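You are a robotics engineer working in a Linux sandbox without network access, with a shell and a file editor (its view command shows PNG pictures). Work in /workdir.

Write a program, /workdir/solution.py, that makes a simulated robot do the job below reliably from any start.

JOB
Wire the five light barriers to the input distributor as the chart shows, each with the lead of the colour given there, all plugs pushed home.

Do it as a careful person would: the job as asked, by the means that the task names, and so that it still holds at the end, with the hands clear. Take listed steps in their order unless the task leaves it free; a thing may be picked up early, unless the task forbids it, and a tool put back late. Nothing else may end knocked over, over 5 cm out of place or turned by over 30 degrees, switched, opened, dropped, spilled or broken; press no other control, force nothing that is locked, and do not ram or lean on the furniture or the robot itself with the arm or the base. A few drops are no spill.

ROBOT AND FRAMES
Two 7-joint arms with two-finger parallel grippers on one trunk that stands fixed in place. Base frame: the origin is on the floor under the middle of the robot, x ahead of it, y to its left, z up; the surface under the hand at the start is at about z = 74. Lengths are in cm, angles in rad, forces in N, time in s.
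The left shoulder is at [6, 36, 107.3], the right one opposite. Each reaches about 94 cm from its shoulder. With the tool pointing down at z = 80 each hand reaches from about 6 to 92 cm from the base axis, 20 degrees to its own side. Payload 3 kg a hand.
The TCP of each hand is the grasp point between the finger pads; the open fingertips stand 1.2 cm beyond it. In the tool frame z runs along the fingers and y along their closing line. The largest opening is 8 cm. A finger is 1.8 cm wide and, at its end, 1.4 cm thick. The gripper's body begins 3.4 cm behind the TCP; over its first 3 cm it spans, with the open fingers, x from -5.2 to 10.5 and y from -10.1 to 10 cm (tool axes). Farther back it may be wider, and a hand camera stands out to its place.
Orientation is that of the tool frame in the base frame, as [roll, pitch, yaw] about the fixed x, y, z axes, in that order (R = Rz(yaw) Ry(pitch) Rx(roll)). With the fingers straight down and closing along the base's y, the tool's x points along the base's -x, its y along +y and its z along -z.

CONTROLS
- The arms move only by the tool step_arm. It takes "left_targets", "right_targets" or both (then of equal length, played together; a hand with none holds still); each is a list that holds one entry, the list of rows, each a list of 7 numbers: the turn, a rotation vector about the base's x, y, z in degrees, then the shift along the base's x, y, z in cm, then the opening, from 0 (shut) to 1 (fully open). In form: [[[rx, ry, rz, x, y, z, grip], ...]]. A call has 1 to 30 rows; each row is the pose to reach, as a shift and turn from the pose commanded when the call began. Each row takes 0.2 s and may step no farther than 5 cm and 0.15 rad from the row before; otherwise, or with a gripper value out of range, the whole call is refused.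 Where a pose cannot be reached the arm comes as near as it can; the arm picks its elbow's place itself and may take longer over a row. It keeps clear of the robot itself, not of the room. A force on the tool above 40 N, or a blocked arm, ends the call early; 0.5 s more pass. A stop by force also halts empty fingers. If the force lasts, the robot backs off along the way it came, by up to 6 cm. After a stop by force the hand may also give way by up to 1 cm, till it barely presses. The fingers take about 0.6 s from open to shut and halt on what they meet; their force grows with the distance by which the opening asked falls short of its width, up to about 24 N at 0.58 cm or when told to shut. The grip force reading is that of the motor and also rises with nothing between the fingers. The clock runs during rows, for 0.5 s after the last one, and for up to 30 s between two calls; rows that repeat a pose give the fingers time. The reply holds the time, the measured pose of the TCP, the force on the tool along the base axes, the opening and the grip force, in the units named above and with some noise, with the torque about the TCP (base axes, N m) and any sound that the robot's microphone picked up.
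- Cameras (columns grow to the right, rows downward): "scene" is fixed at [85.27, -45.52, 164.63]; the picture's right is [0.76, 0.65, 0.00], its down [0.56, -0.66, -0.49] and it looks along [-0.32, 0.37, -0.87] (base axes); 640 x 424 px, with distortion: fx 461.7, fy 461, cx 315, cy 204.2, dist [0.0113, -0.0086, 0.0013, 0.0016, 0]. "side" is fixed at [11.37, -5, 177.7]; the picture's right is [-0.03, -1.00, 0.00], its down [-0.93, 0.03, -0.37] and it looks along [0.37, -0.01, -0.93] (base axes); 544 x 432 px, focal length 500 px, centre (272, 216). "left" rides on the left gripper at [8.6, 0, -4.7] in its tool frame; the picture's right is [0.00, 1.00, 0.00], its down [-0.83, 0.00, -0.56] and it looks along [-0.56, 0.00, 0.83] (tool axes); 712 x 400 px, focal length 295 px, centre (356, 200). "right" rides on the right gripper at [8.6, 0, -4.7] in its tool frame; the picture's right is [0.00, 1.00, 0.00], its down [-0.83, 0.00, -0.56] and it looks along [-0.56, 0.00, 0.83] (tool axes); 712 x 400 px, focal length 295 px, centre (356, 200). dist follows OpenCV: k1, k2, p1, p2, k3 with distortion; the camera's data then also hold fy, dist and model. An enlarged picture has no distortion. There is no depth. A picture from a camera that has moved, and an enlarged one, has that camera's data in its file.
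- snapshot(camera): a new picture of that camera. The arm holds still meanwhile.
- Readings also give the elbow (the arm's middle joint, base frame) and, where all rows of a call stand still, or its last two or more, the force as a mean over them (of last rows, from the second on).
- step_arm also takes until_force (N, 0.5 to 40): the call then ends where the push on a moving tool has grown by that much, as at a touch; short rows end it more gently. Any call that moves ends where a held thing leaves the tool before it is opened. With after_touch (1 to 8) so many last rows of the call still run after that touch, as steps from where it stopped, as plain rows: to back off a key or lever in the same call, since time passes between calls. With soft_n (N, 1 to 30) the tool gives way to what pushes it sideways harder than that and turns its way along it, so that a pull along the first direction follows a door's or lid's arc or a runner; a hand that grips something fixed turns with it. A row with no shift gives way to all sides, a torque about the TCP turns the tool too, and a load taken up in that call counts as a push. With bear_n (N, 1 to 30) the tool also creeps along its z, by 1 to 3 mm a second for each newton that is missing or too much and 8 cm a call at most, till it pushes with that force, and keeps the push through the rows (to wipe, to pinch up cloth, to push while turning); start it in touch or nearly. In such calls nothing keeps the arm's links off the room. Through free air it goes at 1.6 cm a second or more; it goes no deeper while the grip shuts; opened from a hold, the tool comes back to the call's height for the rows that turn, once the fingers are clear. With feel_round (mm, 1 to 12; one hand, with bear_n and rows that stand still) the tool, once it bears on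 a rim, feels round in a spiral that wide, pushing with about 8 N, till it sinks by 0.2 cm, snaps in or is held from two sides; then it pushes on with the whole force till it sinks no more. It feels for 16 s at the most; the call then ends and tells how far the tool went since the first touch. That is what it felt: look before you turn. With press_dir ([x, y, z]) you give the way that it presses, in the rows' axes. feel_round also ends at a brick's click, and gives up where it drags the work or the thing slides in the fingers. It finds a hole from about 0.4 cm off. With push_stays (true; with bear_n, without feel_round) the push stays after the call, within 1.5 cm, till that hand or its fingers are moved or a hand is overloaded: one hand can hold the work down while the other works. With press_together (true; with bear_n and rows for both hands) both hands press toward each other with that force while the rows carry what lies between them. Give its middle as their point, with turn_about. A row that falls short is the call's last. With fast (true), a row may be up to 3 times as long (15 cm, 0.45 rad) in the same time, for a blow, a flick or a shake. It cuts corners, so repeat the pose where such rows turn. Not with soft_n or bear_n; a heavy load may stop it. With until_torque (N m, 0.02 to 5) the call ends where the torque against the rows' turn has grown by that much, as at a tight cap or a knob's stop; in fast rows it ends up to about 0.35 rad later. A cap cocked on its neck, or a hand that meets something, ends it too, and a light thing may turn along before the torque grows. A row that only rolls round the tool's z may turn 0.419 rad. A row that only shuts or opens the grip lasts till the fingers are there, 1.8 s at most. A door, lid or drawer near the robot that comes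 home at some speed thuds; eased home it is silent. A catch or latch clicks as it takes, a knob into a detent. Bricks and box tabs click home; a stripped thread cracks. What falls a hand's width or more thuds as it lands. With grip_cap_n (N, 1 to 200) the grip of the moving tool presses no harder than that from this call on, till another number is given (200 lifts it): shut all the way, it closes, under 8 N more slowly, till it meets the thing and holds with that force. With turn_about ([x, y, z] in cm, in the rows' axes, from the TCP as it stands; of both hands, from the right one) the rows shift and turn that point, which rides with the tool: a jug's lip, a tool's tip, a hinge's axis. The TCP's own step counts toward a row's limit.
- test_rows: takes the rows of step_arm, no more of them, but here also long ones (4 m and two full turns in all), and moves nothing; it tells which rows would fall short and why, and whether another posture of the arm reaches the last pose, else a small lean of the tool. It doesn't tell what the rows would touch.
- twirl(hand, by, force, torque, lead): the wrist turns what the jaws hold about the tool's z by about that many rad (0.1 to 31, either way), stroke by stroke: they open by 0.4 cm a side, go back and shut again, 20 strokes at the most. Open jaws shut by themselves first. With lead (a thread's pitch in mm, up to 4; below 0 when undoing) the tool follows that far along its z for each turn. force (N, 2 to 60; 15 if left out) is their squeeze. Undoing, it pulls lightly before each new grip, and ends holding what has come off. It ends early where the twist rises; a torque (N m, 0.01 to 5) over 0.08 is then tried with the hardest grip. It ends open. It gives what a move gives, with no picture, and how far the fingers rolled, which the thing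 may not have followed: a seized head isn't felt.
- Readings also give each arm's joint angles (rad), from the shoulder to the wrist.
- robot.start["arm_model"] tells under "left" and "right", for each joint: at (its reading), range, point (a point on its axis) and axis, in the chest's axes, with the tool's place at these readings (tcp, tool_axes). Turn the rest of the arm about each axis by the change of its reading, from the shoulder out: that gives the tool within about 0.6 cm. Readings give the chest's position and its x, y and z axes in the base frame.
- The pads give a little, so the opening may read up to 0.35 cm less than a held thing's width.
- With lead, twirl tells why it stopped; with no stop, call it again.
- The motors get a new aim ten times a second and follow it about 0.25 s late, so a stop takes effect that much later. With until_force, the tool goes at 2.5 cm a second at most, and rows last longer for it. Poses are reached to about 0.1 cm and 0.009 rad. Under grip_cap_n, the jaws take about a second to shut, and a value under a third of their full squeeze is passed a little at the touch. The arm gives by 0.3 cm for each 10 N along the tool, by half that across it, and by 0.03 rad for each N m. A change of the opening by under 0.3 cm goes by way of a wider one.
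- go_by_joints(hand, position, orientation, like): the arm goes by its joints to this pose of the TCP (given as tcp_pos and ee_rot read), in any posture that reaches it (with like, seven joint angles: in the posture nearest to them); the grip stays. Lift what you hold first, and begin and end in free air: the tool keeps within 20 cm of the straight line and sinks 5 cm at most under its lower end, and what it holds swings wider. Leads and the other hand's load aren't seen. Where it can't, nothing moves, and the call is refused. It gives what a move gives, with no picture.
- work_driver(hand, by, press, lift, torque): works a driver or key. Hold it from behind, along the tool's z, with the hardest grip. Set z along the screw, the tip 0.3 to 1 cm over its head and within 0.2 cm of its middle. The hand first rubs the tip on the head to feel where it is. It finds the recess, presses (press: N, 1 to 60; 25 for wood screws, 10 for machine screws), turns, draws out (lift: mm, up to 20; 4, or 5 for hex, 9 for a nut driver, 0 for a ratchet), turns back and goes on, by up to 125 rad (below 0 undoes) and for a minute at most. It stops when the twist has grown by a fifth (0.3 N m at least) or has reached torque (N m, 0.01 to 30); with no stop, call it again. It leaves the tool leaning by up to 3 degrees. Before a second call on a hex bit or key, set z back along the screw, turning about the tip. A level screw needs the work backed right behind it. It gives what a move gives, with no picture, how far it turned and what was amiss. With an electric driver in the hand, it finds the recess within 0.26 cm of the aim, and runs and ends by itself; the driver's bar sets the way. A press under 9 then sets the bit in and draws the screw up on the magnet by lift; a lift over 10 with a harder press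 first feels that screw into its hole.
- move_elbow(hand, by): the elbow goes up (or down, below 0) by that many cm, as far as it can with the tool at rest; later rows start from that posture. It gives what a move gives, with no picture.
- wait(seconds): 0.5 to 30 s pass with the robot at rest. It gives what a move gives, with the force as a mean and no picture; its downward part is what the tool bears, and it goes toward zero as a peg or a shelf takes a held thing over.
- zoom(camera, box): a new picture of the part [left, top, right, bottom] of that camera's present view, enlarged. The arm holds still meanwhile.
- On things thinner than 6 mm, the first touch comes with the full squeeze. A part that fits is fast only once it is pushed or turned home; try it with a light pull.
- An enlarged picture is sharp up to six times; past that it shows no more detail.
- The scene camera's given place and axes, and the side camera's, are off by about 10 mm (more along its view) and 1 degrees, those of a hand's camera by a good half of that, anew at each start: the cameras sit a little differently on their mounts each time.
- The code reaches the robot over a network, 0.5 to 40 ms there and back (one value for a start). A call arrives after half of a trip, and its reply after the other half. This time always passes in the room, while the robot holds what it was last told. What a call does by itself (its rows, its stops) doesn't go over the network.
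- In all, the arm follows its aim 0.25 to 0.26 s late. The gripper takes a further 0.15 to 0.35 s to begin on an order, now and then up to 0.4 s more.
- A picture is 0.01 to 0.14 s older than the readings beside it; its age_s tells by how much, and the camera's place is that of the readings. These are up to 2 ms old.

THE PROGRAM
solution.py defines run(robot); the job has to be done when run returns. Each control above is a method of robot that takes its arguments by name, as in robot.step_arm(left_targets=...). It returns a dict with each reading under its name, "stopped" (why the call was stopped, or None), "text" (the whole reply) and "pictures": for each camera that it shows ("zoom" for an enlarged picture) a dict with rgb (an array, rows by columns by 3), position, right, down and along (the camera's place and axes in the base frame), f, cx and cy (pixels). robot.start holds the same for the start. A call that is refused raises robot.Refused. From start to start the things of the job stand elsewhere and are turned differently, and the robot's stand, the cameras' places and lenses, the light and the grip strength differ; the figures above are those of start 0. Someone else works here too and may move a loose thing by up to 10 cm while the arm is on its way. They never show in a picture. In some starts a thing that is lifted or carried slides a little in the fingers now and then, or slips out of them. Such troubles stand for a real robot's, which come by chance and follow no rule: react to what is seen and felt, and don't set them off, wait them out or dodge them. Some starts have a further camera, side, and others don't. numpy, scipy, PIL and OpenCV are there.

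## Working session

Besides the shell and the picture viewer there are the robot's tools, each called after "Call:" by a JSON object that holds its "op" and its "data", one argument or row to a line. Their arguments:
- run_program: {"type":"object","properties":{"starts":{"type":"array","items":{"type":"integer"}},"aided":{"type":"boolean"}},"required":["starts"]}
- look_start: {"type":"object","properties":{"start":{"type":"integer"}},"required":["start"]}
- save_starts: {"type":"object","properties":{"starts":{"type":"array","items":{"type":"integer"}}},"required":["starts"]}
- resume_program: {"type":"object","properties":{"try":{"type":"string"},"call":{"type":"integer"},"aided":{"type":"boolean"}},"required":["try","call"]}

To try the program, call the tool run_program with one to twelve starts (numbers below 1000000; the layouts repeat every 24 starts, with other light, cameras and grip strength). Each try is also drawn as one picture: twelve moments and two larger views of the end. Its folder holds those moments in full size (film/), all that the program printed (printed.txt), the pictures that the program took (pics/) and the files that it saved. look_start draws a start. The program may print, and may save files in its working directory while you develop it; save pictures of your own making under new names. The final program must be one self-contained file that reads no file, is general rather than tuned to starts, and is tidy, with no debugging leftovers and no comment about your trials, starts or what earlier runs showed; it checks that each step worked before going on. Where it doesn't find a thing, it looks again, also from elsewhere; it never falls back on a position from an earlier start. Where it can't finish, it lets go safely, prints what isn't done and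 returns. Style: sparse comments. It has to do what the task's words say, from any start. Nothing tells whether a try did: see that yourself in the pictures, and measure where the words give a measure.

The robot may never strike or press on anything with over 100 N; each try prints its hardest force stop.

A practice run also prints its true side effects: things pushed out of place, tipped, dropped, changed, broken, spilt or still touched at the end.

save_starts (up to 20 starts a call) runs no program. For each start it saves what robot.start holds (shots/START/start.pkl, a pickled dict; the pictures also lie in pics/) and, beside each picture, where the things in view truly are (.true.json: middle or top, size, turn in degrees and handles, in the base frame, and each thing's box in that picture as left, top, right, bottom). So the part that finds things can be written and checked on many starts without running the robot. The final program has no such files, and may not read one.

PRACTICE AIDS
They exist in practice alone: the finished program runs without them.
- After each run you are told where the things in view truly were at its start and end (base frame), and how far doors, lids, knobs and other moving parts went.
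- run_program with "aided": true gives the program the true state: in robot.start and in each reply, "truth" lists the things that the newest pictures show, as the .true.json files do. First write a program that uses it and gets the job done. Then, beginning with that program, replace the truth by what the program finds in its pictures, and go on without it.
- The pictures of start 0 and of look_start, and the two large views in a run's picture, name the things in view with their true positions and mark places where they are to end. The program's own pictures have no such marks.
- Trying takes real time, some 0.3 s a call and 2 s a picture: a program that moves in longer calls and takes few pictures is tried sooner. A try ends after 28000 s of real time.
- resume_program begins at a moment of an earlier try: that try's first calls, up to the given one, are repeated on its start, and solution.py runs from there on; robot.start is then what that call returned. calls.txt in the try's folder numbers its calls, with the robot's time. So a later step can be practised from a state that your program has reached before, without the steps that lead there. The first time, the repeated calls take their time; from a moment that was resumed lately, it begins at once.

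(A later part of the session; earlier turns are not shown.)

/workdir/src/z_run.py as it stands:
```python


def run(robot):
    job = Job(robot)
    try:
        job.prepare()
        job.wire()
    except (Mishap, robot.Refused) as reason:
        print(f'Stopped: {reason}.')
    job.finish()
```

Call:
{"op": "run_program", "data": {
  "starts": [0,1,17,15]
}}

```text
start 0: the program ran to its end; ended at 534 s after 348 calls; force stops 1, the hardest at 40 N; side effects: none; picture: runs/012_start0/film.png
truly, at the start (base frame, cm): yellow lead middle [49.6, -2.3, 74.4]; yellow plug middle [49.5, 24.9, 74.7], turned 3.0 degrees; yellow plug middle [48.2, -29.6, 74.7], turned -178.0 degrees; green lead middle [60.8, -14.4, 74.3]; green plug middle [59.2, 13.2, 74.7], turned -3.0 degrees; green plug middle [63.3, -41.9, 74.7], turned -178.0 degrees; blue lead middle [40.1, -14.9, 74.3]; blue plug middle [39.7, 12.7, 74.7], turned 0.0 degrees; blue plug middle [40.2, -42.6, 74.7], turned -180.0 degrees; red lead middle [62.6, 4.7, 74.3]; red plug middle [62.8, 32.4, 74.7], turned 179.0 degrees; red plug middle [62.5, -22.9, 74.7], turned -3.0 degrees; black lead middle [50.2, -8.4, 74.3]; black plug middle [45.5, 18.7, 74.7], turned 9.0 degrees; black plug middle [53.8, -35.8, 74.7], turned -171.0 degrees; wiring chart middle [86.1, -2.7, 87.3], turned -91.0 degrees
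truly, at the end (base frame, cm): yellow lead middle [51.5, 2.1, 75.7]; yellow plug middle [63.6, 19.0, 78.2], turned -90.0 degrees; yellow plug middle [63.6, -14.2, 78.2], turned -91.0 degrees; green lead middle [52.3, -4.1, 76.2]; green plug middle [63.6, 14.0, 78.2], turned 87.0 degrees; green plug middle [63.6, -22.6, 78.2], turned -99.0 degrees; blue lead middle [49.3, -1.1, 76.0]; blue plug middle [63.6, 9.0, 78.2], turned -90.0 degrees; blue plug middle [63.6, -10.0, 78.2], turned -91.0 degrees; red lead middle [51.9, -9.5, 76.1]; red plug middle [63.6, 4.0, 78.2], turned -89.0 degrees; red plug middle [63.6, -26.8, 78.2], turned -91.0 degrees; black lead middle [49.6, -6.9, 75.9]; black plug middle [63.6, -1.0, 78.2], turned -88.0 degrees; black plug middle [63.5, -18.3, 78.2], turned -94.0 degrees
as much []
   #265 l ['bear_n', 'feel_round', 'press_dir'] [62.29, 9.01, 78.68] [-1.0, -0.3, 0.0] 1.38 in row 4 (left hand): it sank and bears again, or is held from ['the left tool went since the first touch: [0.62, -0.02, 0.0]', 'heard: snap']
   push True off [-0.08 -0.05 -0.11] w 1.38
SURVEY after #267 t=417 bla(-19,22,110|0.65) gre(-20,-27,-95|0.82) 
STEP 14.6 green/right/seat X4 (-20.5 -26.6 0.8) s3.7 k0 p0 r0 d0.55 c0.0
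   #277 r ['until_force'] [44.65, -30.86, 75.21] [-0.7, -0.3, -0.1] 2.4 in row 6 (right hand): the force on the tool passed its limit  []
   lower #278 left 0.04
   held #282 w1.39 tip -3.98 0.76 pitch 1.7 (expected -3.70 0.55 0.0)
   #287 r ['until_force'] [61.11, -22.6, 78.62] [0.2, 0.8, -0.4] 1.39 in row 7 (right hand): the force on the tool changed by as muc []
   #288 r ['bear_n', 'feel_round', 'press_dir'] [62.22, -22.58, 78.71] [-0.5, 0.0, 0.1] 1.39 in row 4 (right hand): it sank and bears again, or is held fro ['the right tool went since the first touch: [0.61, 0.02, 0.06]', 'heard: snap']
   push True off [-0.15  0.03 -0.  ] w 1.39
SURVEY after #290 t=451 bla(-19,22,110|0.65) 
STEP 13.1 black/left/seat B5 (-19.2 21.7 0.8) s3.7 k-20 p0 r0 d0.55 c1.2
   lower #301 left -0.09
   held #305 w1.38 tip -3.81 0.62 pitch 1.9 (expected -3.70 0.55 0.0)
   #310 l ['until_force'] [61.11, -0.9, 78.74] [-1.5, -0.6, -0.4] 1.38 in row 6 (left hand): the force on the tool changed by as much []
   #311 l ['bear_n', 'feel_round', 'press_dir'] [62.41, -1.01, 78.64] [-0.7, -0.4, -0.4] 1.38 in row 4 (left hand): it sank and bears again, or is held from ['the left tool went since the first touch: [1.28, -0.06, -0.09]', 'heard: snap']
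   push True off [ 0.11 -0.12 -0.05] w 1.38
INSPECT #316 B1 -0.02/0.55 B2 0.14/0.58 B3 0.03/0.40 B4 0.12/0.58 B5 -1.12/0.22 X2 -0.12/0.63 X4 0.05/0.76 X1 -0.03/0.72 X5 -0.07/0.75 X3 0.08/-0.04
SURVEY after #316 t=486 bla(-2,-17,0|0.50) 
STEP 5.1 black/left/cable  (-22.2 -13.0 0.2) s0.0 k0 p0 r0 d1.03 c0.2 tow (-10.5 -5.5 4.0)>(-24.0 12.0 4.0) rest (-13.9 -1.1 0.8)
   lower #325 left 0.11
   #329 l ['until_force'] [51.42, -6.32, 78.01] [0.8, -2.6, 0.2] 0.33 in row 4 (left hand): the force on the tool changed by as much []
Trying again: stopped in row 4 (left hand): the force on the tool changed by as much as was asked; the commanded pose now lies on the row's line, as far along as the tool got.
   lower #333 left 0.18
SURVEY after #336 t=526  MISSING ['black']
Stopped: no plug can be reached.
Not done: black lead to X3

start 1: the program ran to its end; ended at 624 s after 411 calls; force stops 0; side effects: none; picture: runs/012_start1/film.png
truly, at the start (base frame, cm): yellow lead middle [67.9, -13.0, 74.4]; yellow plug middle [62.3, 14.0, 74.7], turned 6.0 degrees; yellow plug middle [73.4, -40.1, 74.7], turned -169.0 degrees; green lead middle [72.7, 2.6, 74.3]; green plug middle [73.0, 30.3, 74.7], turned -1.0 degrees; green plug middle [72.1, -25.0, 74.7], turned 179.0 degrees; blue lead middle [54.0, -10.4, 74.3]; blue plug middle [53.8, 17.2, 74.7], turned 0.0 degrees; blue plug middle [53.8, -38.1, 74.7], turned -180.0 degrees; red lead middle [67.9, -14.9, 74.3]; red plug middle [68.8, 12.3, 74.7], turned 7.0 degrees; red plug middle [66.7, -42.2, 74.7], turned 179.0 degrees; black lead middle [59.5, -4.1, 74.3]; black plug middle [57.8, 23.5, 74.7], turned 3.0 degrees; black plug middle [60.9, -31.7, 74.7], turned -177.0 degrees
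truly, at the end (base frame, cm): yellow lead middle [66.9, 1.2, 76.0]; yellow plug middle [78.6, 19.0, 78.2], turned -90.0 degrees; yellow plug middle [78.6, -14.2, 78.2], turned -88.0 degrees; green lead middle [67.2, -4.7, 76.1]; green plug middle [78.7, 14.0, 78.2], turned -90.0 degrees; green plug middle [78.6, -22.6, 78.2], turned -91.0 degrees; blue lead middle [64.3, -1.1, 75.9]; blue plug middle [78.6, 9.0, 78.2], turned -70.0 degrees; blue plug middle [78.6, -10.0, 78.1], turned -97.0 degrees; red lead middle [66.0, -12.1, 75.6]; red plug middle [78.6, 4.0, 78.2], turned -92.0 degrees; red plug middle [78.6, -26.8, 78.2], turned -94.0 degrees; black lead middle [64.2, -9.9, 75.9]; black plug middle [78.6, -1.0, 78.2], turned 90.0 degrees; black plug middle [78.6, -18.4, 78.2], turned 92.0 degrees
 (right hand): the force on the tool changed by as muc []
   #309 r ['bear_n', 'feel_round', 'press_dir'] [77.37, -9.97, 78.55] [-1.1, -0.8, 0.5] 1.37 in row 4 (right hand): it sank and bears again, or is held fro ['the right tool went since the first touch: [0.54, -0.02, -0.15]', 'heard: snap']
   push True off [ 0.19  0.05 -0.23] w 1.37
SURVEY after #311 t=483 bla(-22,-31,-80|0.74) gre(-17,24,72|0.79) 
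STEP 12.6 green/left/seat B2 (-16.5 24.0 0.8) s3.7 k0 p0 r0 d0.55 c0.0
   lower #320 left -0.06
   held #324 w1.35 tip -3.95 0.67 pitch 0.5 (expected -3.70 0.55 0.0)
   #329 l ['until_force'] [76.21, 13.86, 78.79] [-1.2, 0.9, -0.7] 1.35 in row 7 (left hand): the force on the tool changed by as much []
   #330 l ['bear_n', 'feel_round', 'press_dir'] [77.48, 13.98, 78.71] [-0.3, 0.3, 1.0] 1.35 in row 4 (left hand): it sank and bears again, or is held from ['the left tool went since the first touch: [0.62, -0.02, 0.01]', 'heard: snap']
   push True off [ 0.14  0.   -0.12] w 1.35
SURVEY after #332 t=515 bla(-22,-31,-80|0.75) 
STEP 13.4 black/right/seat X3 (-21.9 -30.6 0.8) s3.7 k0 p0 r0 d0.55 c0.0
   lower #341 left 0.05
Trying again: the plug is not seen well in the fingers.
   lower #351 left 0.02
SURVEY after #354 t=546 bla(-21,-38,-89|0.75) 
STEP 13.7 black/right/seat X3 (-21.1 -38.1 0.8) s3.7 k0 p0 r0 d0.55 c0.0
   lower #365 left -0.02
Trying again: the plug is not seen well in the fingers.
   lower #375 left 0.07
SURVEY after #378 t=580 bla(-18,-38,-87|0.77) 
STEP 13.5 black/right/seat X3 (-18.2 -38.5 0.8) s3.7 k0 p0 r0 d0.55 c0.0
   #389 r ['until_force'] [61.75, -42.88, 75.22] [0.7, -0.4, -0.4] 2.39 in row 5 (right hand): the force on the tool changed by as muc []
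   lower #390 left -0.08
   held #394 w1.33 tip -3.67 0.61 pitch 2.1 (expected -3.70 0.55 0.0)
   #399 r ['until_force'] [76.24, -18.43, 78.72] [-0.2, 0.0, -0.1] 1.33 in row 8 (right hand): the force on the tool changed by as muc []
   #400 r ['bear_n', 'feel_round', 'press_dir'] [77.45, -18.39, 78.67] [-0.2, 0.9, -0.8] 1.33 in row 4 (right hand): it sank and bears again, or is held fro ['the right tool went since the first touch: [0.6, 0.0, 0.02]', 'heard: snap']
   push True off [0.02 0.05 0.06] w 1.33
INSPECT #405 B1 -0.00/0.59 B2 0.09/0.58 B3 -0.02/0.36 B4 0.02/0.52 B5 -0.17/0.08 X2 -0.07/0.66 X4 0.00/0.75 X1 0.12/0.76 X5 0.07/0.78 X3 0.05/-0.03
SURVEY after #405 t=618 bla(-1,-18,-8|0.52) bla(-2,-14,-22|0.46) 
Stopped: no plug can be reached.
Not done: black lead to B5, black lead to X3

start 17: the program ran to its end; ended at 1451 s after 1022 calls; force stops 1, the hardest at 40 N; side effects: none; picture: runs/012_start17/film.png
truly, at the start (base frame, cm): yellow lead middle [59.6, 5.6, 74.4]; yellow plug middle [62.3, 33.1, 74.7], turned -6.0 degrees; yellow plug middle [57.0, -21.8, 74.7], turned -178.0 degrees; green lead middle [64.9, 5.1, 74.5]; green plug middle [67.6, 31.9, 74.7], turned 0.0 degrees; green plug middle [52.5, -18.8, 74.7], turned 142.0 degrees; blue lead middle [51.0, 11.0, 74.3]; blue plug middle [52.2, 38.6, 74.7], turned -3.0 degrees; blue plug middle [49.5, -16.6, 74.7], turned 177.0 degrees; red lead middle [65.9, -5.8, 74.3]; red plug middle [62.9, 21.6, 74.7], turned 6.0 degrees; red plug middle [68.6, -33.4, 74.7], turned -177.0 degrees; black lead middle [59.5, -8.0, 74.4]; black plug middle [56.3, 19.4, 74.7], turned 0.0 degrees; black plug middle [60.8, -35.6, 74.7], turned 180.0 degrees
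truly, at the end (base frame, cm): yellow lead middle [61.4, 7.0, 76.0]; yellow plug middle [73.6, 24.0, 78.2], turned -89.0 degrees; yellow plug middle [73.6, -9.2, 78.2], turned 91.0 degrees; green lead middle [62.4, 1.6, 76.0]; green plug middle [73.6, 19.0, 78.2], turned -89.0 degrees; green plug middle [73.6, -17.6, 78.2], turned -90.0 degrees; blue lead middle [60.2, 0.9, 75.6]; blue plug middle [73.5, 14.0, 78.2], turned -88.0 degrees; blue plug middle [73.6, -5.0, 78.2], turned -92.0 degrees; red lead middle [61.6, -5.4, 75.5]; red plug middle [73.6, 9.0, 78.2], turned -90.0 degrees; red plug middle [73.6, -21.8, 78.2], turned -89.0 degrees; black lead middle [61.0, 5.0, 75.9]; black plug middle [59.1, 28.6, 74.7], turned -41.0 degrees; black plug middle [73.6, -13.4, 78.2], turned -93.0 degrees
0.55 c0.0
   #794 l ['until_force'] [58.18, 27.51, 75.27] [0.9, 0.2, 0.2] 2.44 in row 6 (left hand): the force on the tool passed its limit a []
   lower #795 left 0.06
Trying again: the plug is not seen well in the fingers.
   lower #805 left -0.04
SURVEY after #808 t=1162 bla(-17,27,47|0.65) 
STEP 12.8 black/left/seat B5 (-16.7 27.3 0.8) s3.7 k0 p0 r0 d0.55 c0.0
   lower #818 left 0.07
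Trying again: the plug is not seen well in the fingers.
   lower #826 left -0.04
SURVEY after #829 t=1190 bla(-16,27,43|0.69) 
STEP 12.8 black/left/seat B5 (-16.5 27.1 0.8) s3.7 k0 p0 r0 d0.55 c0.0
   lower #837 left -0.05
Trying again: the plug is not seen well in the fingers.
   lower #845 left -0.14
SURVEY after #848 t=1218 bla(-17,28,49|0.64) 
STEP 12.8 black/left/seat B5 (-16.9 27.6 0.8) s3.7 k0 p0 r0 d0.55 c0.0
   lower #856 left -0.05
Trying again: the plug is not seen well in the fingers.
   lower #864 left 0.17
SURVEY after #867 t=1244 bla(-16,27,45|0.66) 
STEP 12.8 black/left/seat B5 (-16.4 27.3 0.8) s3.7 k0 p0 r0 d0.55 c0.0
   lower #877 left -0.03
Trying again: the plug is not seen well in the fingers.
   lower #887 left 0.02
SURVEY after #890 t=1274 bla(-16,27,43|0.67) 
STEP 12.8 black/left/seat B5 (-16.4 27.0 0.8) s3.7 k0 p0 r0 d0.55 c0.0
   lower #901 left -0.05
Trying again: the plug is not seen well in the fingers.
   lower #909 left 0.15
SURVEY after #912 t=1304 bla(-16,27,47|0.64) 
STEP 12.8 black/left/seat B5 (-16.3 27.5 0.8) s3.7 k0 p0 r0 d0.55 c0.0
   lower #921 left 0.00
Trying again: the plug is not seen well in the fingers.
   lower #931 left 0.06
SURVEY after #934 t=1333 bla(-17,28,50|0.66) 
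STEP 12.8 black/left/seat B5 (-16.6 27.6 0.8) s3.7 k0 p0 r0 d0.55 c0.0
   lower #944 left -0.06
Trying again: the plug is not seen well in the fingers.
   lower #954 left 0.10
SURVEY after #957 t=1363 bla(-17,27,46|0.66) 
STEP 12.8 black/left/seat B5 (-16.6 27.3 0.8) s3.7 k0 p0 r0 d0.55 c0.0
   lower #966 left -0.04
Trying again: the plug is not seen well in the fingers.
   lower #975 left -0.03
SURVEY after #978 t=1391 bla(-17,28,49|0.67) 
STEP 12.8 black/left/seat B5 (-16.8 27.6 0.8) s3.7 k0 p0 r0 d0.55 c0.0
   lower #987 left -0.01
Trying again: the plug is not seen well in the fingers.
   lower #995 left 0.07
SURVEY after #998 t=1420 bla(-17,28,51|0.64) 
STEP 12.9 black/left/seat B5 (-17.0 28.0 0.8) s3.7 k0 p0 r0 d0.55 c0.0
   lower #1007 left -0.02
Trying again: the plug is not seen well in the fingers.
   lower #1016 left 0.02
Not done: black lead to B5

start 15: the program ran to its end; ended at 1457 s after 994 calls; force stops 0; side effects: none; picture: runs/012_start15/film.png
truly, at the start (base frame, cm): yellow lead middle [70.5, 1.3, 74.5]; yellow plug middle [64.2, 28.2, 74.7], turned -170.0 degrees; yellow plug middle [77.0, -25.4, 74.7], turned 3.0 degrees; green lead middle [71.5, -20.5, 74.3]; green plug middle [73.0, 6.8, 74.7], turned 9.0 degrees; green plug middle [68.6, -47.9, 74.7], turned 174.0 degrees; blue lead middle [55.3, -2.5, 74.3]; blue plug middle [55.8, 25.2, 74.7], turned -1.0 degrees; blue plug middle [54.5, -30.1, 74.7], turned 179.0 degrees; red lead middle [66.1, -17.7, 74.3]; red plug middle [66.7, 9.9, 74.7], turned 0.0 degrees; red plug middle [64.8, -45.3, 74.7], turned 178.0 degrees; black lead middle [66.1, 0.9, 74.3]; black plug middle [70.2, 28.1, 74.7], turned 0.0 degrees; black plug middle [61.0, -26.3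, 74.7], turned 170.0 degrees
truly, at the end (base frame, cm): yellow lead middle [66.4, -1.9, 75.9]; yellow plug middle [78.6, 14.0, 78.2], turned -89.0 degrees; yellow plug middle [78.6, -19.2, 78.2], turned -90.0 degrees; green lead middle [67.7, -10.2, 75.9]; green plug middle [78.6, 9.0, 78.2], turned 88.0 degrees; green plug middle [78.6, -27.6, 78.2], turned -91.0 degrees; blue lead middle [64.4, -6.2, 75.7]; blue plug middle [78.6, 4.0, 78.2], turned -87.0 degrees; blue plug middle [78.6, -15.0, 78.2], turned -106.0 degrees; red lead middle [66.5, -17.7, 75.4]; red plug middle [78.6, -1.0, 78.2], turned -90.0 degrees; red plug middle [78.6, -31.8, 78.2], turned 111.0 degrees; black lead middle [66.9, -3.8, 76.4]; black plug middle [64.4, 18.8, 74.8], turned -48.0 degrees; black plug middle [78.6, -23.4, 78.2], turned -91.0 degrees
r #823 left 0.11
SURVEY after #826 t=1223 bla(-16,28,43|0.66) 
STEP 13.2 black/left/seat B5 (-16.4 27.8 0.8) s3.7 k0 p-16 r0 d0.75 c1.1
   lower #834 left -0.01
Trying again: the plug is not seen well in the fingers.
   lower #844 left 0.09
SURVEY after #847 t=1252 bla(-16,28,41|0.68) 
STEP 13.1 black/left/seat B5 (-16.4 27.7 0.8) s3.7 k0 p-16 r0 d0.75 c1.1
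   lower #855 left -0.00
   held #859 w1.36 tip -2.79 1.28 pitch 11.4 (expected -3.56 1.77 16.0)
Trying again: the plug has slid in the fingers.
   #863 l ['until_force'] [63.51, 20.14, 75.62] [-0.3, -0.2, 1.8] 1.36 in row 5 (left hand): the force on the tool changed by as much []
   lower #864 left 0.06
SURVEY after #867 t=1281 bla(-17,28,41|0.66) 
STEP 13.2 black/left/seat B5 (-16.6 27.8 0.8) s3.7 k0 p-16 r0 d0.75 c1.1
   lower #878 left -0.03
Trying again: the plug is not seen well in the fingers.
   lower #886 left -0.07
SURVEY after #889 t=1311 bla(-16,28,41|0.67) 
STEP 13.1 black/left/seat B5 (-16.3 27.6 0.8) s3.7 k0 p-16 r0 d0.75 c1.1
   lower #898 left -0.04
   held #902 w1.39 tip -3.12 1.12 pitch 8.1 (expected -3.56 1.77 16.0)
Trying again: the plug has slid in the fingers.
   lower #907 left 0.04
SURVEY after #910 t=1340 bla(-16,28,39|0.68) 
STEP 13.1 black/left/seat B5 (-16.3 27.5 0.8) s3.7 k0 p-16 r0 d0.75 c1.1
   lower #918 left 0.10
   held #922 w1.38 tip -2.56 1.52 pitch 14.4 (expected -3.56 1.77 16.0)
Trying again: the plug has slid in the fingers.
   #925 l ['until_force'] [63.59, 20.08, 75.78] [-0.3, -0.2, -1.0] 1.38 in row 5 (left hand): the force on the tool changed by as much []
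   lower #926 left 0.31
SURVEY after #929 t=1368 bla(-16,28,40|0.68) 
STEP 13.1 black/left/seat B5 (-16.2 27.7 0.8) s3.7 k0 p-16 r0 d0.75 c1.1
   lower #937 left -0.01
Trying again: the plug is not seen well in the fingers.
   #945 l ['until_force'] [63.6, 20.14, 75.64] [0.0, -0.8, 0.4] 1.36 in row 6 (left hand): the force on the tool changed by as much []
   lower #946 left 0.07
SURVEY after #949 t=1397 bla(-17,28,46|0.66) 
STEP 13.2 black/left/seat B5 (-16.8 27.8 0.8) s3.7 k0 p-16 r0 d0.75 c1.1
   lower #958 left 0.02
   held #962 w1.37 tip -2.69 1.08 pitch 10.6 (expected -3.56 1.77 16.0)
Trying again: the plug has slid in the fingers.
   lower #966 left -0.09
SURVEY after #969 t=1426 bla(-17,28,41|0.67) 
STEP 13.2 black/left/seat B5 (-16.5 27.7 0.8) s3.7 k0 p-16 r0 d0.75 c1.1
   lower #978 left 0.05
Trying again: the plug is not seen well in the fingers.
   lower #988 left 0.02
Not done: black lead to B5
```

```bash
cd /workdir; wc -l src/*.py dev/*.py; ls runs | tail -20; cat dev/build.sh; cat dev/dbg.py
```

```text
   133 src/a_head.py
   114 src/b_sockets.py
   108 src/c_reading.py
    49 src/d_bench.py
   130 src/e_plugs.py
    93 src/f_layout.py
   131 src/g_grasps.py
   130 src/h_plans.py
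   103 src/m_robot.py
   258 src/p_job.py
    10 src/z_run.py
    38 dev/base.py
  1249 dev/core.py
    80 dev/dbg.py
    31 dev/e1.py
    21 dev/e2.py
    12 dev/e3.py
    26 dev/e4.py
    38 dev/e5.py
    29 dev/exp_common.py
    13 dev/layouts.py
    16 dev/mont.py
     7 dev/t1.py
    19 dev/t2.py
    12 dev/t3.py
    22 dev/t4.py
    12 dev/t5.py
    10 dev/t6.py
    63 dev/u.py
  2957 total
010_start6
010_start7
010_start8
010_start9
011_start12
011_start13
011_start14
011_start15
011_start16
011_start17
011_start18
011_start19
011_start20
011_start21
011_start22
011_start23
012_start0
012_start1
012_start15
012_start17
#!/bin/bash
cd /workdir; cat src/[a-y]_*.py > dev/core.py
if [ -n "$1" ]; then cat dev/core.py "$@" > solution.py; else cat dev/core.py src/z_run.py > solution.py; fi
python3 -m py_compile solution.py && rm -rf __pycache__


import pickle, time, traceback, os
LIMIT = None
RESUME = None
def _f(job, p): return '(%.1f %.1f %.1f)' % tuple(job.bench.local(p))
class Dbg(Job):
    n = 0
    def __init__(self, robot):
        super().__init__(robot)
        self.calls = 0
        job = self
        class R:
            start = robot.start; Refused = robot.Refused
            def __getattr__(s, name):
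                def call(**kw):
                    r = getattr(robot, name)(**kw); job.calls += 1
                    extra = [l for l in r['text'].split('\n') if l.startswith(('heard', 'the left', 'the right')) or 'short' in l]
                    if name == 'step_arm' and (r['stopped'] or extra):
                        h = 'left' if 'left_targets' in kw else 'right'
                        print('   #%d' % job.calls, h[0], [k for k in kw if 'targets' not in k], r[h + '_tcp_pos'], r[h + '_ft_force'], r[h + '_grip_width'], (r['stopped'] or '')[8:70], [e[:110] for e in extra if not e.startswith('stopped')])
                    job.last = r
                    return r
                return call
        self.arms.robot = R()
    def state(self):
        pickle.dump(dict(rows={h: (r.centre, r.yaw, r.pitch) for h, r in self.bench.rows.items()}, mounts=self.arms.mounts,
                         seated=[s.name for s in self.seated], calls=self.calls), open('state%03d.pkl' % self.calls, 'wb'))
    def survey(self):
        self.state()
        c = self.calls; super().survey(); L = self.layout
        print('SURVEY after #%d t=%.0f' % (c, self.arms.reply['clock']), ' '.join('%s(%.0f,%.0f,%.0f|%.2f)' % (p.colour[:3], *self.bench.local(p.middle)[:2], p.yaw, p.quality) for p in sorted(L.loose, key=lambda p: p.colour)), 'MISSING %s' % L.missing() if L.missing() else '')
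    def perform(self, st):
        g = st.grasp
        print('STEP %.1f %s %s %s s%.1f k%.0f p%.0f r%.0f d%.2f c%.1f' % (st.cost, '/'.join(st.key), st.socket.name if st.socket else '', _f(self, g.plug.middle), g.along, g.skew, g.pitch, g.roll, g.depth, g.cost)
              + (' tow %s>%s rest %s' % (_f(self, st.tow[0]), _f(self, st.tow[1]), _f(self, st.tow[2].middle)) if st.tow else ''))
        super().perform(st)
        self.n += 1
        if LIMIT and self.n >= LIMIT: raise Mishap('limit')
    def lower(self, hand, pose):
        r = super().lower(hand, pose); print('   lower #%d left %.2f' % (self.calls, r)); return r
    def measure_held(self, grasp, tip, direction):
        pose = self.arms.pose(grasp.hand)
        pickle.dump(dict(place=pose.place, angles=pose.angles, tip=tip, direction=direction, colour=grasp.plug.colour, hand=grasp.hand), open('held%03d.pkl' % (self.calls + 1), 'wb'))
        t, d = super().measure_held(grasp, tip, direction)
        print('   held #%d w%.2f tip %.2f %.2f pitch %.1f (expected %.2f %.2f %.1f)' % (self.calls, self.arms.opening(grasp.hand), t[0], t[2], math.degrees(math.asin(d[2])), tip[0], tip[2], math.degrees(math.asin(direction[2]))))
        return t, d
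    def push_home(self, grasp, socket, pose):
        r = super().push_home(grasp, socket, pose)
        print('   push', r, 'off', np.round(self.arms.pose(grasp.hand).place - pose.place, 2), 'w', self.arms.opening(grasp.hand))
        return r
    def inspect(self):
        self.state()
        fit = Matcher.fit; out = []
        def spy(m, plug, *a, **k):
            s = fit(m, plug, *a, **k); out.append('%s %.2f/%.2f' % (plug.name, (plug.tip - s.tip) @ plug.direction, s.quality)); return s
        Matcher.fit = spy
        super().inspect(); Matcher.fit = fit
        print('INSPECT #%d' % self.calls, ' '.join(out))
def run(robot):
    np.set_printoptions(precision=2, suppress=True, linewidth=200)
    job = Dbg(robot)
    try:
        if RESUME:
            job.calls = RESUME['calls']; job.arms.mounts = {h: np.array(m) for h, m in RESUME['mounts'].items()}
            job.bench = Bench({h: Row(*v) for h, v in RESUME['rows'].items()})
            for colour, ks in {'yellow': (0, 1), 'green': (1, 3), 'blue': (2, 0), 'red': (3, 4), 'black': (4, 2)}.items():
                job.sockets[colour] = {}
                for h, k, l in zip(HANDS, ks, 'BX'):
                    row = job.bench.rows[h]; s = Plug(colour, row.sockets[k] + NOSE_LENGTH * row.inward, row.inward); s.name = l + str(k + 1)
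                    job.sockets[colour][h] = s
                    if s.name in RESUME['seated']: job.seated.append(s)
        else:
            job.prepare()
        job.wire()
    except (Mishap, robot.Refused) as reason:
        print(f'Stopped: {reason}.')
    except Exception:
        traceback.print_exc(); print(traceback.format_exc())
    job.finish()
```

```bash
cd /workdir; cat src/a_head.py src/e_plugs.py
```

```text
"""Wires five light barriers to the input distributor as the wiring chart shows."""
import itertools
import math
import re

import cv2
import numpy as np
from scipy import ndimage
from scipy.optimize import least_squares, minimize
from scipy.sparse import csgraph, csr_matrix
from scipy.spatial.transform import Rotation

# Lengths are in cm, angles in degrees unless named otherwise.
TABLE = 74.0
SOCKET_HEIGHT = 4.15
RING_RADIUS = 0.88
MAX_OPENING = 8.0
CAMERA_PLACE = np.array([8.6, 0.0, -4.7])
CAMERA_TILT = 34.2
HANDS = ('left', 'right')
SIDE = {'left': 1, 'right': -1}
UP = np.array([0.0, 0.0, 1.0])
FINGERS_DOWN = np.diag([-1.0, 1.0, -1.0])


def turn(axis, degrees):
    return Rotation.from_euler(axis, degrees, degrees=True).as_matrix()


def tool_axes(angles):
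    """Fingers down, turned by (yaw, pitch, roll): the camera looks toward yaw, pitch lowers its gaze."""
    return turn('ZYX', angles) @ FINGERS_DOWN


def heading(yaw):
    return np.stack([np.cos(np.radians(yaw)), np.sin(np.radians(yaw)), np.zeros(np.shape(yaw))], axis=-1)


def yaw_of(vector):
    return np.degrees(np.arctan2(vector[..., 1], vector[..., 0]))


def flat_distance(a, b):
    return np.linalg.norm((np.asarray(a) - b)[..., :2], axis=-1)


def beyond(value, limit):
    return np.maximum(value - limit, 0)


def combinations(*values):
    return np.array(list(itertools.product(*values)), float)


def wrap(degrees):
    return (degrees + 180.0) % 360.0 - 180.0


def unit(vector):
    return vector / np.linalg.norm(vector, axis=-1, keepdims=True)


def box_corners(origin, axes, *spans):
    return origin + combinations(*spans) @ np.transpose(axes)


def fill_hull(image, pixels, value):
    hull = cv2.convexHull(np.round(np.clip(pixels, -9999, 9999) * 16).astype(np.int32))
    cv2.fillConvexPoly(image, hull, value, shift=4)


class Pose:
    def __init__(self, place, yaw=0.0, pitch=0.0, roll=0.0):
        self.place, self.angles = np.array(place, float), np.array([yaw, pitch, roll], float)
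        self.axes = tool_axes(self.angles)

    def shifted(self, shift):
        return Pose(self.place + shift, *self.angles)

    def raised_to(self, height):
        return Pose([*self.place[:2], TABLE + height], *self.angles)


class View:
    """A hand camera's picture; `mount` (turn in rad, shift) corrects its stated place."""

    def __init__(self, picture, mount=None):
        mount = np.zeros(6) if mount is None else mount
        stated = np.column_stack([picture['right'], picture['down'], picture['along']])
        self.picture = picture
        self.axes = stated @ Rotation.from_rotvec(mount[:3]).as_matrix()
        self.place = np.asarray(picture['position']) + stated @ mount[3:]
        self.f = picture['f']
        self.centre = np.array([picture['cx'], picture['cy']]) - 0.5
        self.rgb = picture['rgb']

    def project(self, points):
        local = (np.asarray(points) - self.place) @ self.axes
        return self.centre + self.f * local[..., :2] / np.maximum(local[..., 2:], 1e-3)

    def ray(self, pixels):
        xy = (np.asarray(pixels, float) - self.centre) / self.f
        return unit(np.concatenate([xy, np.ones_like(xy[..., :1])], -1) @ self.axes.T)

    def on_plane(self, pixels, point, normal):
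        rays = self.ray(pixels)
        return self.place + rays * (((point - self.place) @ normal) / (rays @ normal))[..., None]

    def shows(self, points, margin=2):
        uv = self.project(points)
        height, width = self.rgb.shape[:2]
        return ((uv[..., 0] > margin) & (uv[..., 0] < width - 1 - margin)
                & (uv[..., 1] > margin) & (uv[..., 1] < height - 1 - margin))

    def covered_by(self, solids):
        mask = np.zeros(self.rgb.shape[:2], np.uint8)
        for corners in solids:
            if ((corners - self.place) @ self.axes[:, 2]).min() > 1:
                fill_hull(mask, self.project(corners), 1)
        return mask > 0

    def sample(self, points, image=None):
        """The picture's values at a 2-d grid of points."""
        uv = np.clip(self.project(points), -9, 9999).astype(np.float32)
        image = self.rgb if image is None else image
        return cv2.remap(image.astype(np.float32), uv[..., 0], uv[..., 1], cv2.INTER_LINEAR,
                         borderMode=cv2.BORDER_REPLICATE)


def grid(origin, row_axis, rows, column_axis, columns):
    return (np.asarray(origin) + np.asarray(rows)[:, None, None] * row_axis
            + np.asarray(columns)[None, :, None] * column_axis)



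# ---------------------------------------------------------------- plugs

PLUG_RADIUS, PLUG_LENGTH, NOSE_LENGTH = 0.75, 6.1, 1.25
CABLE_RADIUS, CABLE_LENGTH = 0.22, 49.0
NOSE, COLLAR, BODY, HALO = 1, 2, 3, 4
# Convex parts of a plug, each with (distance from the tip, radius) of its rings.
PLUG_PARTS = ((NOSE, ((0, 0.38), (0.15, 0.5), (1.25, 0.5))), (COLLAR, ((1.25, 0.75), (2.45, 0.75))),
              (BODY, ((2.45, 0.75), (4.9, 0.75), (5.3, 0.45))), (BODY, ((5.3, 0.45), (6.1, 0.32))))
CIRCLE = np.array([[math.cos(a), math.sin(a)] for a in np.linspace(0, 2 * math.pi, 20, endpoint=False)])


class Plug:
    def __init__(self, colour, tip, direction):
        self.colour, self.tip, self.direction = colour, np.asarray(tip, float), direction
        self.yaw = math.degrees(math.atan2(direction[1], direction[0]))
        self.side = np.array([-direction[1], direction[0], 0]) / math.hypot(direction[0], direction[1])
        self.middle = self.at(3.5)
        self.quality = 0.0

    def at(self, distance):
        return self.tip - distance * self.direction

    def moved(self, along=0.0, aside=0.0, swing=0.0, rise=0.0, nod=0.0):
        """Shifted, with the tip then swung and raised by so many cm about the middle."""
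        direction = unit(3.5 * self.direction + swing * self.side + nod * UP)
        middle = self.middle + along * self.direction + aside * self.side + rise * UP
        return Plug(self.colour, middle + 3.5 * direction, direction)

    def parts(self, margin=0.0):
        (a, b, c), (x, y, _) = self.direction, self.side
        circle = CIRCLE @ np.array([self.side, [-c * y, c * x, a * y - b * x]])
        return [(kind, np.concatenate([self.at(s) + (radius + margin) * circle for s, radius in rings]))
                for kind, rings in PLUG_PARTS]


class Evidence:
    """What a view shows of the leads: the colour shares of its pixels, and which of them count."""

    def __init__(self, view, bench, hidden=(), only_table=True):
        self.view = view
        height, width = view.rgb.shape[:2]
        pixels = np.dstack(np.meshgrid(np.arange(width), np.arange(height)))
        clear = ~view.covered_by(hidden)
        table = clear & ~view.covered_by(bench.solids) & bench.carries(view.on_plane(pixels, bench.origin + 0.5 * UP, UP))
        self.valid = table if only_table else clear
        rgb = cv2.GaussianBlur(view.rgb.astype(np.float32), (0, 0), 0.6)
        ratio = rgb / (np.median(rgb[table if table.sum() > 5000 else clear][::7], axis=0) + 1)
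        grey = cv2.resize(np.where(table, ratio.mean(axis=2), 1), None, fx=0.25, fy=0.25,
                          interpolation=cv2.INTER_AREA)
        size = 1 + 2 * int(0.45 * view.f / max(view.place[2] - TABLE, 8))
        level = cv2.blur(cv2.morphologyEx(grey, cv2.MORPH_CLOSE, np.ones((size, size))), (size, size))
        self.shares = colour_shares(ratio / np.clip(cv2.resize(level, (width, height)), 0.6, 1.5)[..., None])
        for share in self.shares.values():
            share *= self.valid


class Matcher:
    """Compares poses near that of a plug with the evidence."""

    def __init__(self, evidence, plug, reach=5.0):
        self.view = view = evidence.view
        pixels = view.project(box_corners(plug.middle, np.eye(3), (-reach, reach), (-reach, reach), (-1, 1)))
        low = np.maximum(pixels.min(axis=0), -30)
        high = np.maximum(np.minimum(pixels.max(axis=0), np.add(view.rgb.shape[1::-1], 30)), low + 10)
        self.scale = max(1.0, 16 * ((plug.middle - view.place) @ view.axes[:, 2]) / view.f)
        self.low, size = low, tuple(np.minimum((high - low) * self.scale, 700).astype(int))
        warp = np.column_stack([self.scale * np.eye(2), -self.scale * low])
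        self.own, self.dark, self.valid = (
            cv2.warpAffine(image.astype(np.float32), warp, size)
            for image in (evidence.shares[plug.colour], evidence.shares['black'], evidence.valid))
        self.gains = {NOSE: self.dark - 0.5 * self.valid, BODY: self.own - 0.5 * self.valid,
                      COLLAR: -np.maximum(self.own, 0.4 * self.dark)}
        self.area = np.count_nonzero(self.draw(plug)) + 1

    def draw(self, plug, halo=False):
        labels = np.zeros(self.own.shape, np.uint8)
        parts = sorted(plug.parts(), key=lambda part: -np.linalg.norm(part[1][0] + part[1][-10] - 2 * self.view.place))
        if halo:
            parts = [(HALO, points) for _, points in plug.parts(0.7)] + parts
        for kind, points in parts:
            fill_hull(labels, (self.view.project(points) - self.low) * self.scale, kind)
        return labels

    def score(self, plug):
        labels = self.draw(plug)
        return sum(float(gain[labels == kind].sum()) for kind, gain in self.gains.items()) / self.area

    def fit(self, plug, freedoms=('along', 'aside', 'swing'), step=0.4, stiffness=0.0):
        def posed(values):
            return plug.moved(**dict(zip(freedoms, values)))

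        values = np.zeros(len(freedoms))
        for size in (step, -step / 2):
            simplex = values + size * np.vstack([np.zeros(len(values)), np.eye(len(values))])
            values = minimize(lambda v: stiffness * (v @ v) - self.score(posed(v)), values, method='Nelder-Mead',
                              options=dict(initial_simplex=simplex, xatol=0.02, fatol=0.002, maxfev=120)).x
        return self.judge(posed(values))

    def judge(self, plug):
        """Gives the plug its quality, which is near 1 where the picture shows all its parts."""
        labels = self.draw(plug, halo=True)

        def mean(image, kind, unseen):
            part = labels == kind
            return float((image[part].sum() + 3 * unseen) / (self.valid[part].sum() + 3))

        seen = self.valid[labels == BODY].sum() / (np.count_nonzero(labels == BODY) + 1)
        plug.quality = min(1.0, 2 * seen) * (
            mean(self.own, BODY, 0) - 0.6 * mean(self.own, HALO, 0) - 0.5 * mean(self.own, COLLAR, 0)
            - 0.4 * (1 - mean(self.dark, NOSE, 0.5)))
        return plug


def find_plugs(evidence, bench, colour, region):
    """Plugs of that colour that lie on the bench, in the region of its map."""
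    level = bench.cells + PLUG_RADIUS * UP
    share = evidence.view.sample(level, evidence.shares[colour]) * evidence.view.shows(level)
    disc = cv2.getStructuringElement(cv2.MORPH_ELLIPSE, (5, 5))
    thick = cv2.GaussianBlur(cv2.morphologyEx(share, cv2.MORPH_OPEN, disc), (0, 0), 0.8 / CELL)
    peaks = np.argwhere((thick > 0.2) & (thick == ndimage.maximum_filter(thick, 9)) & region)
    found = []
    for peak in sorted(map(tuple, peaks), key=lambda cell: -thick[cell])[:8]:
        guesses = [Plug(colour, level[peak] + 3.8 * heading(yaw), heading(yaw)) for yaw in range(0, 360, 15)]
        matcher = Matcher(evidence, guesses[0])
        guess = max(guesses, key=matcher.score)
        if matcher.judge(guess).quality > 0.1:
            found.append(matcher.fit(guess))
    return found
```

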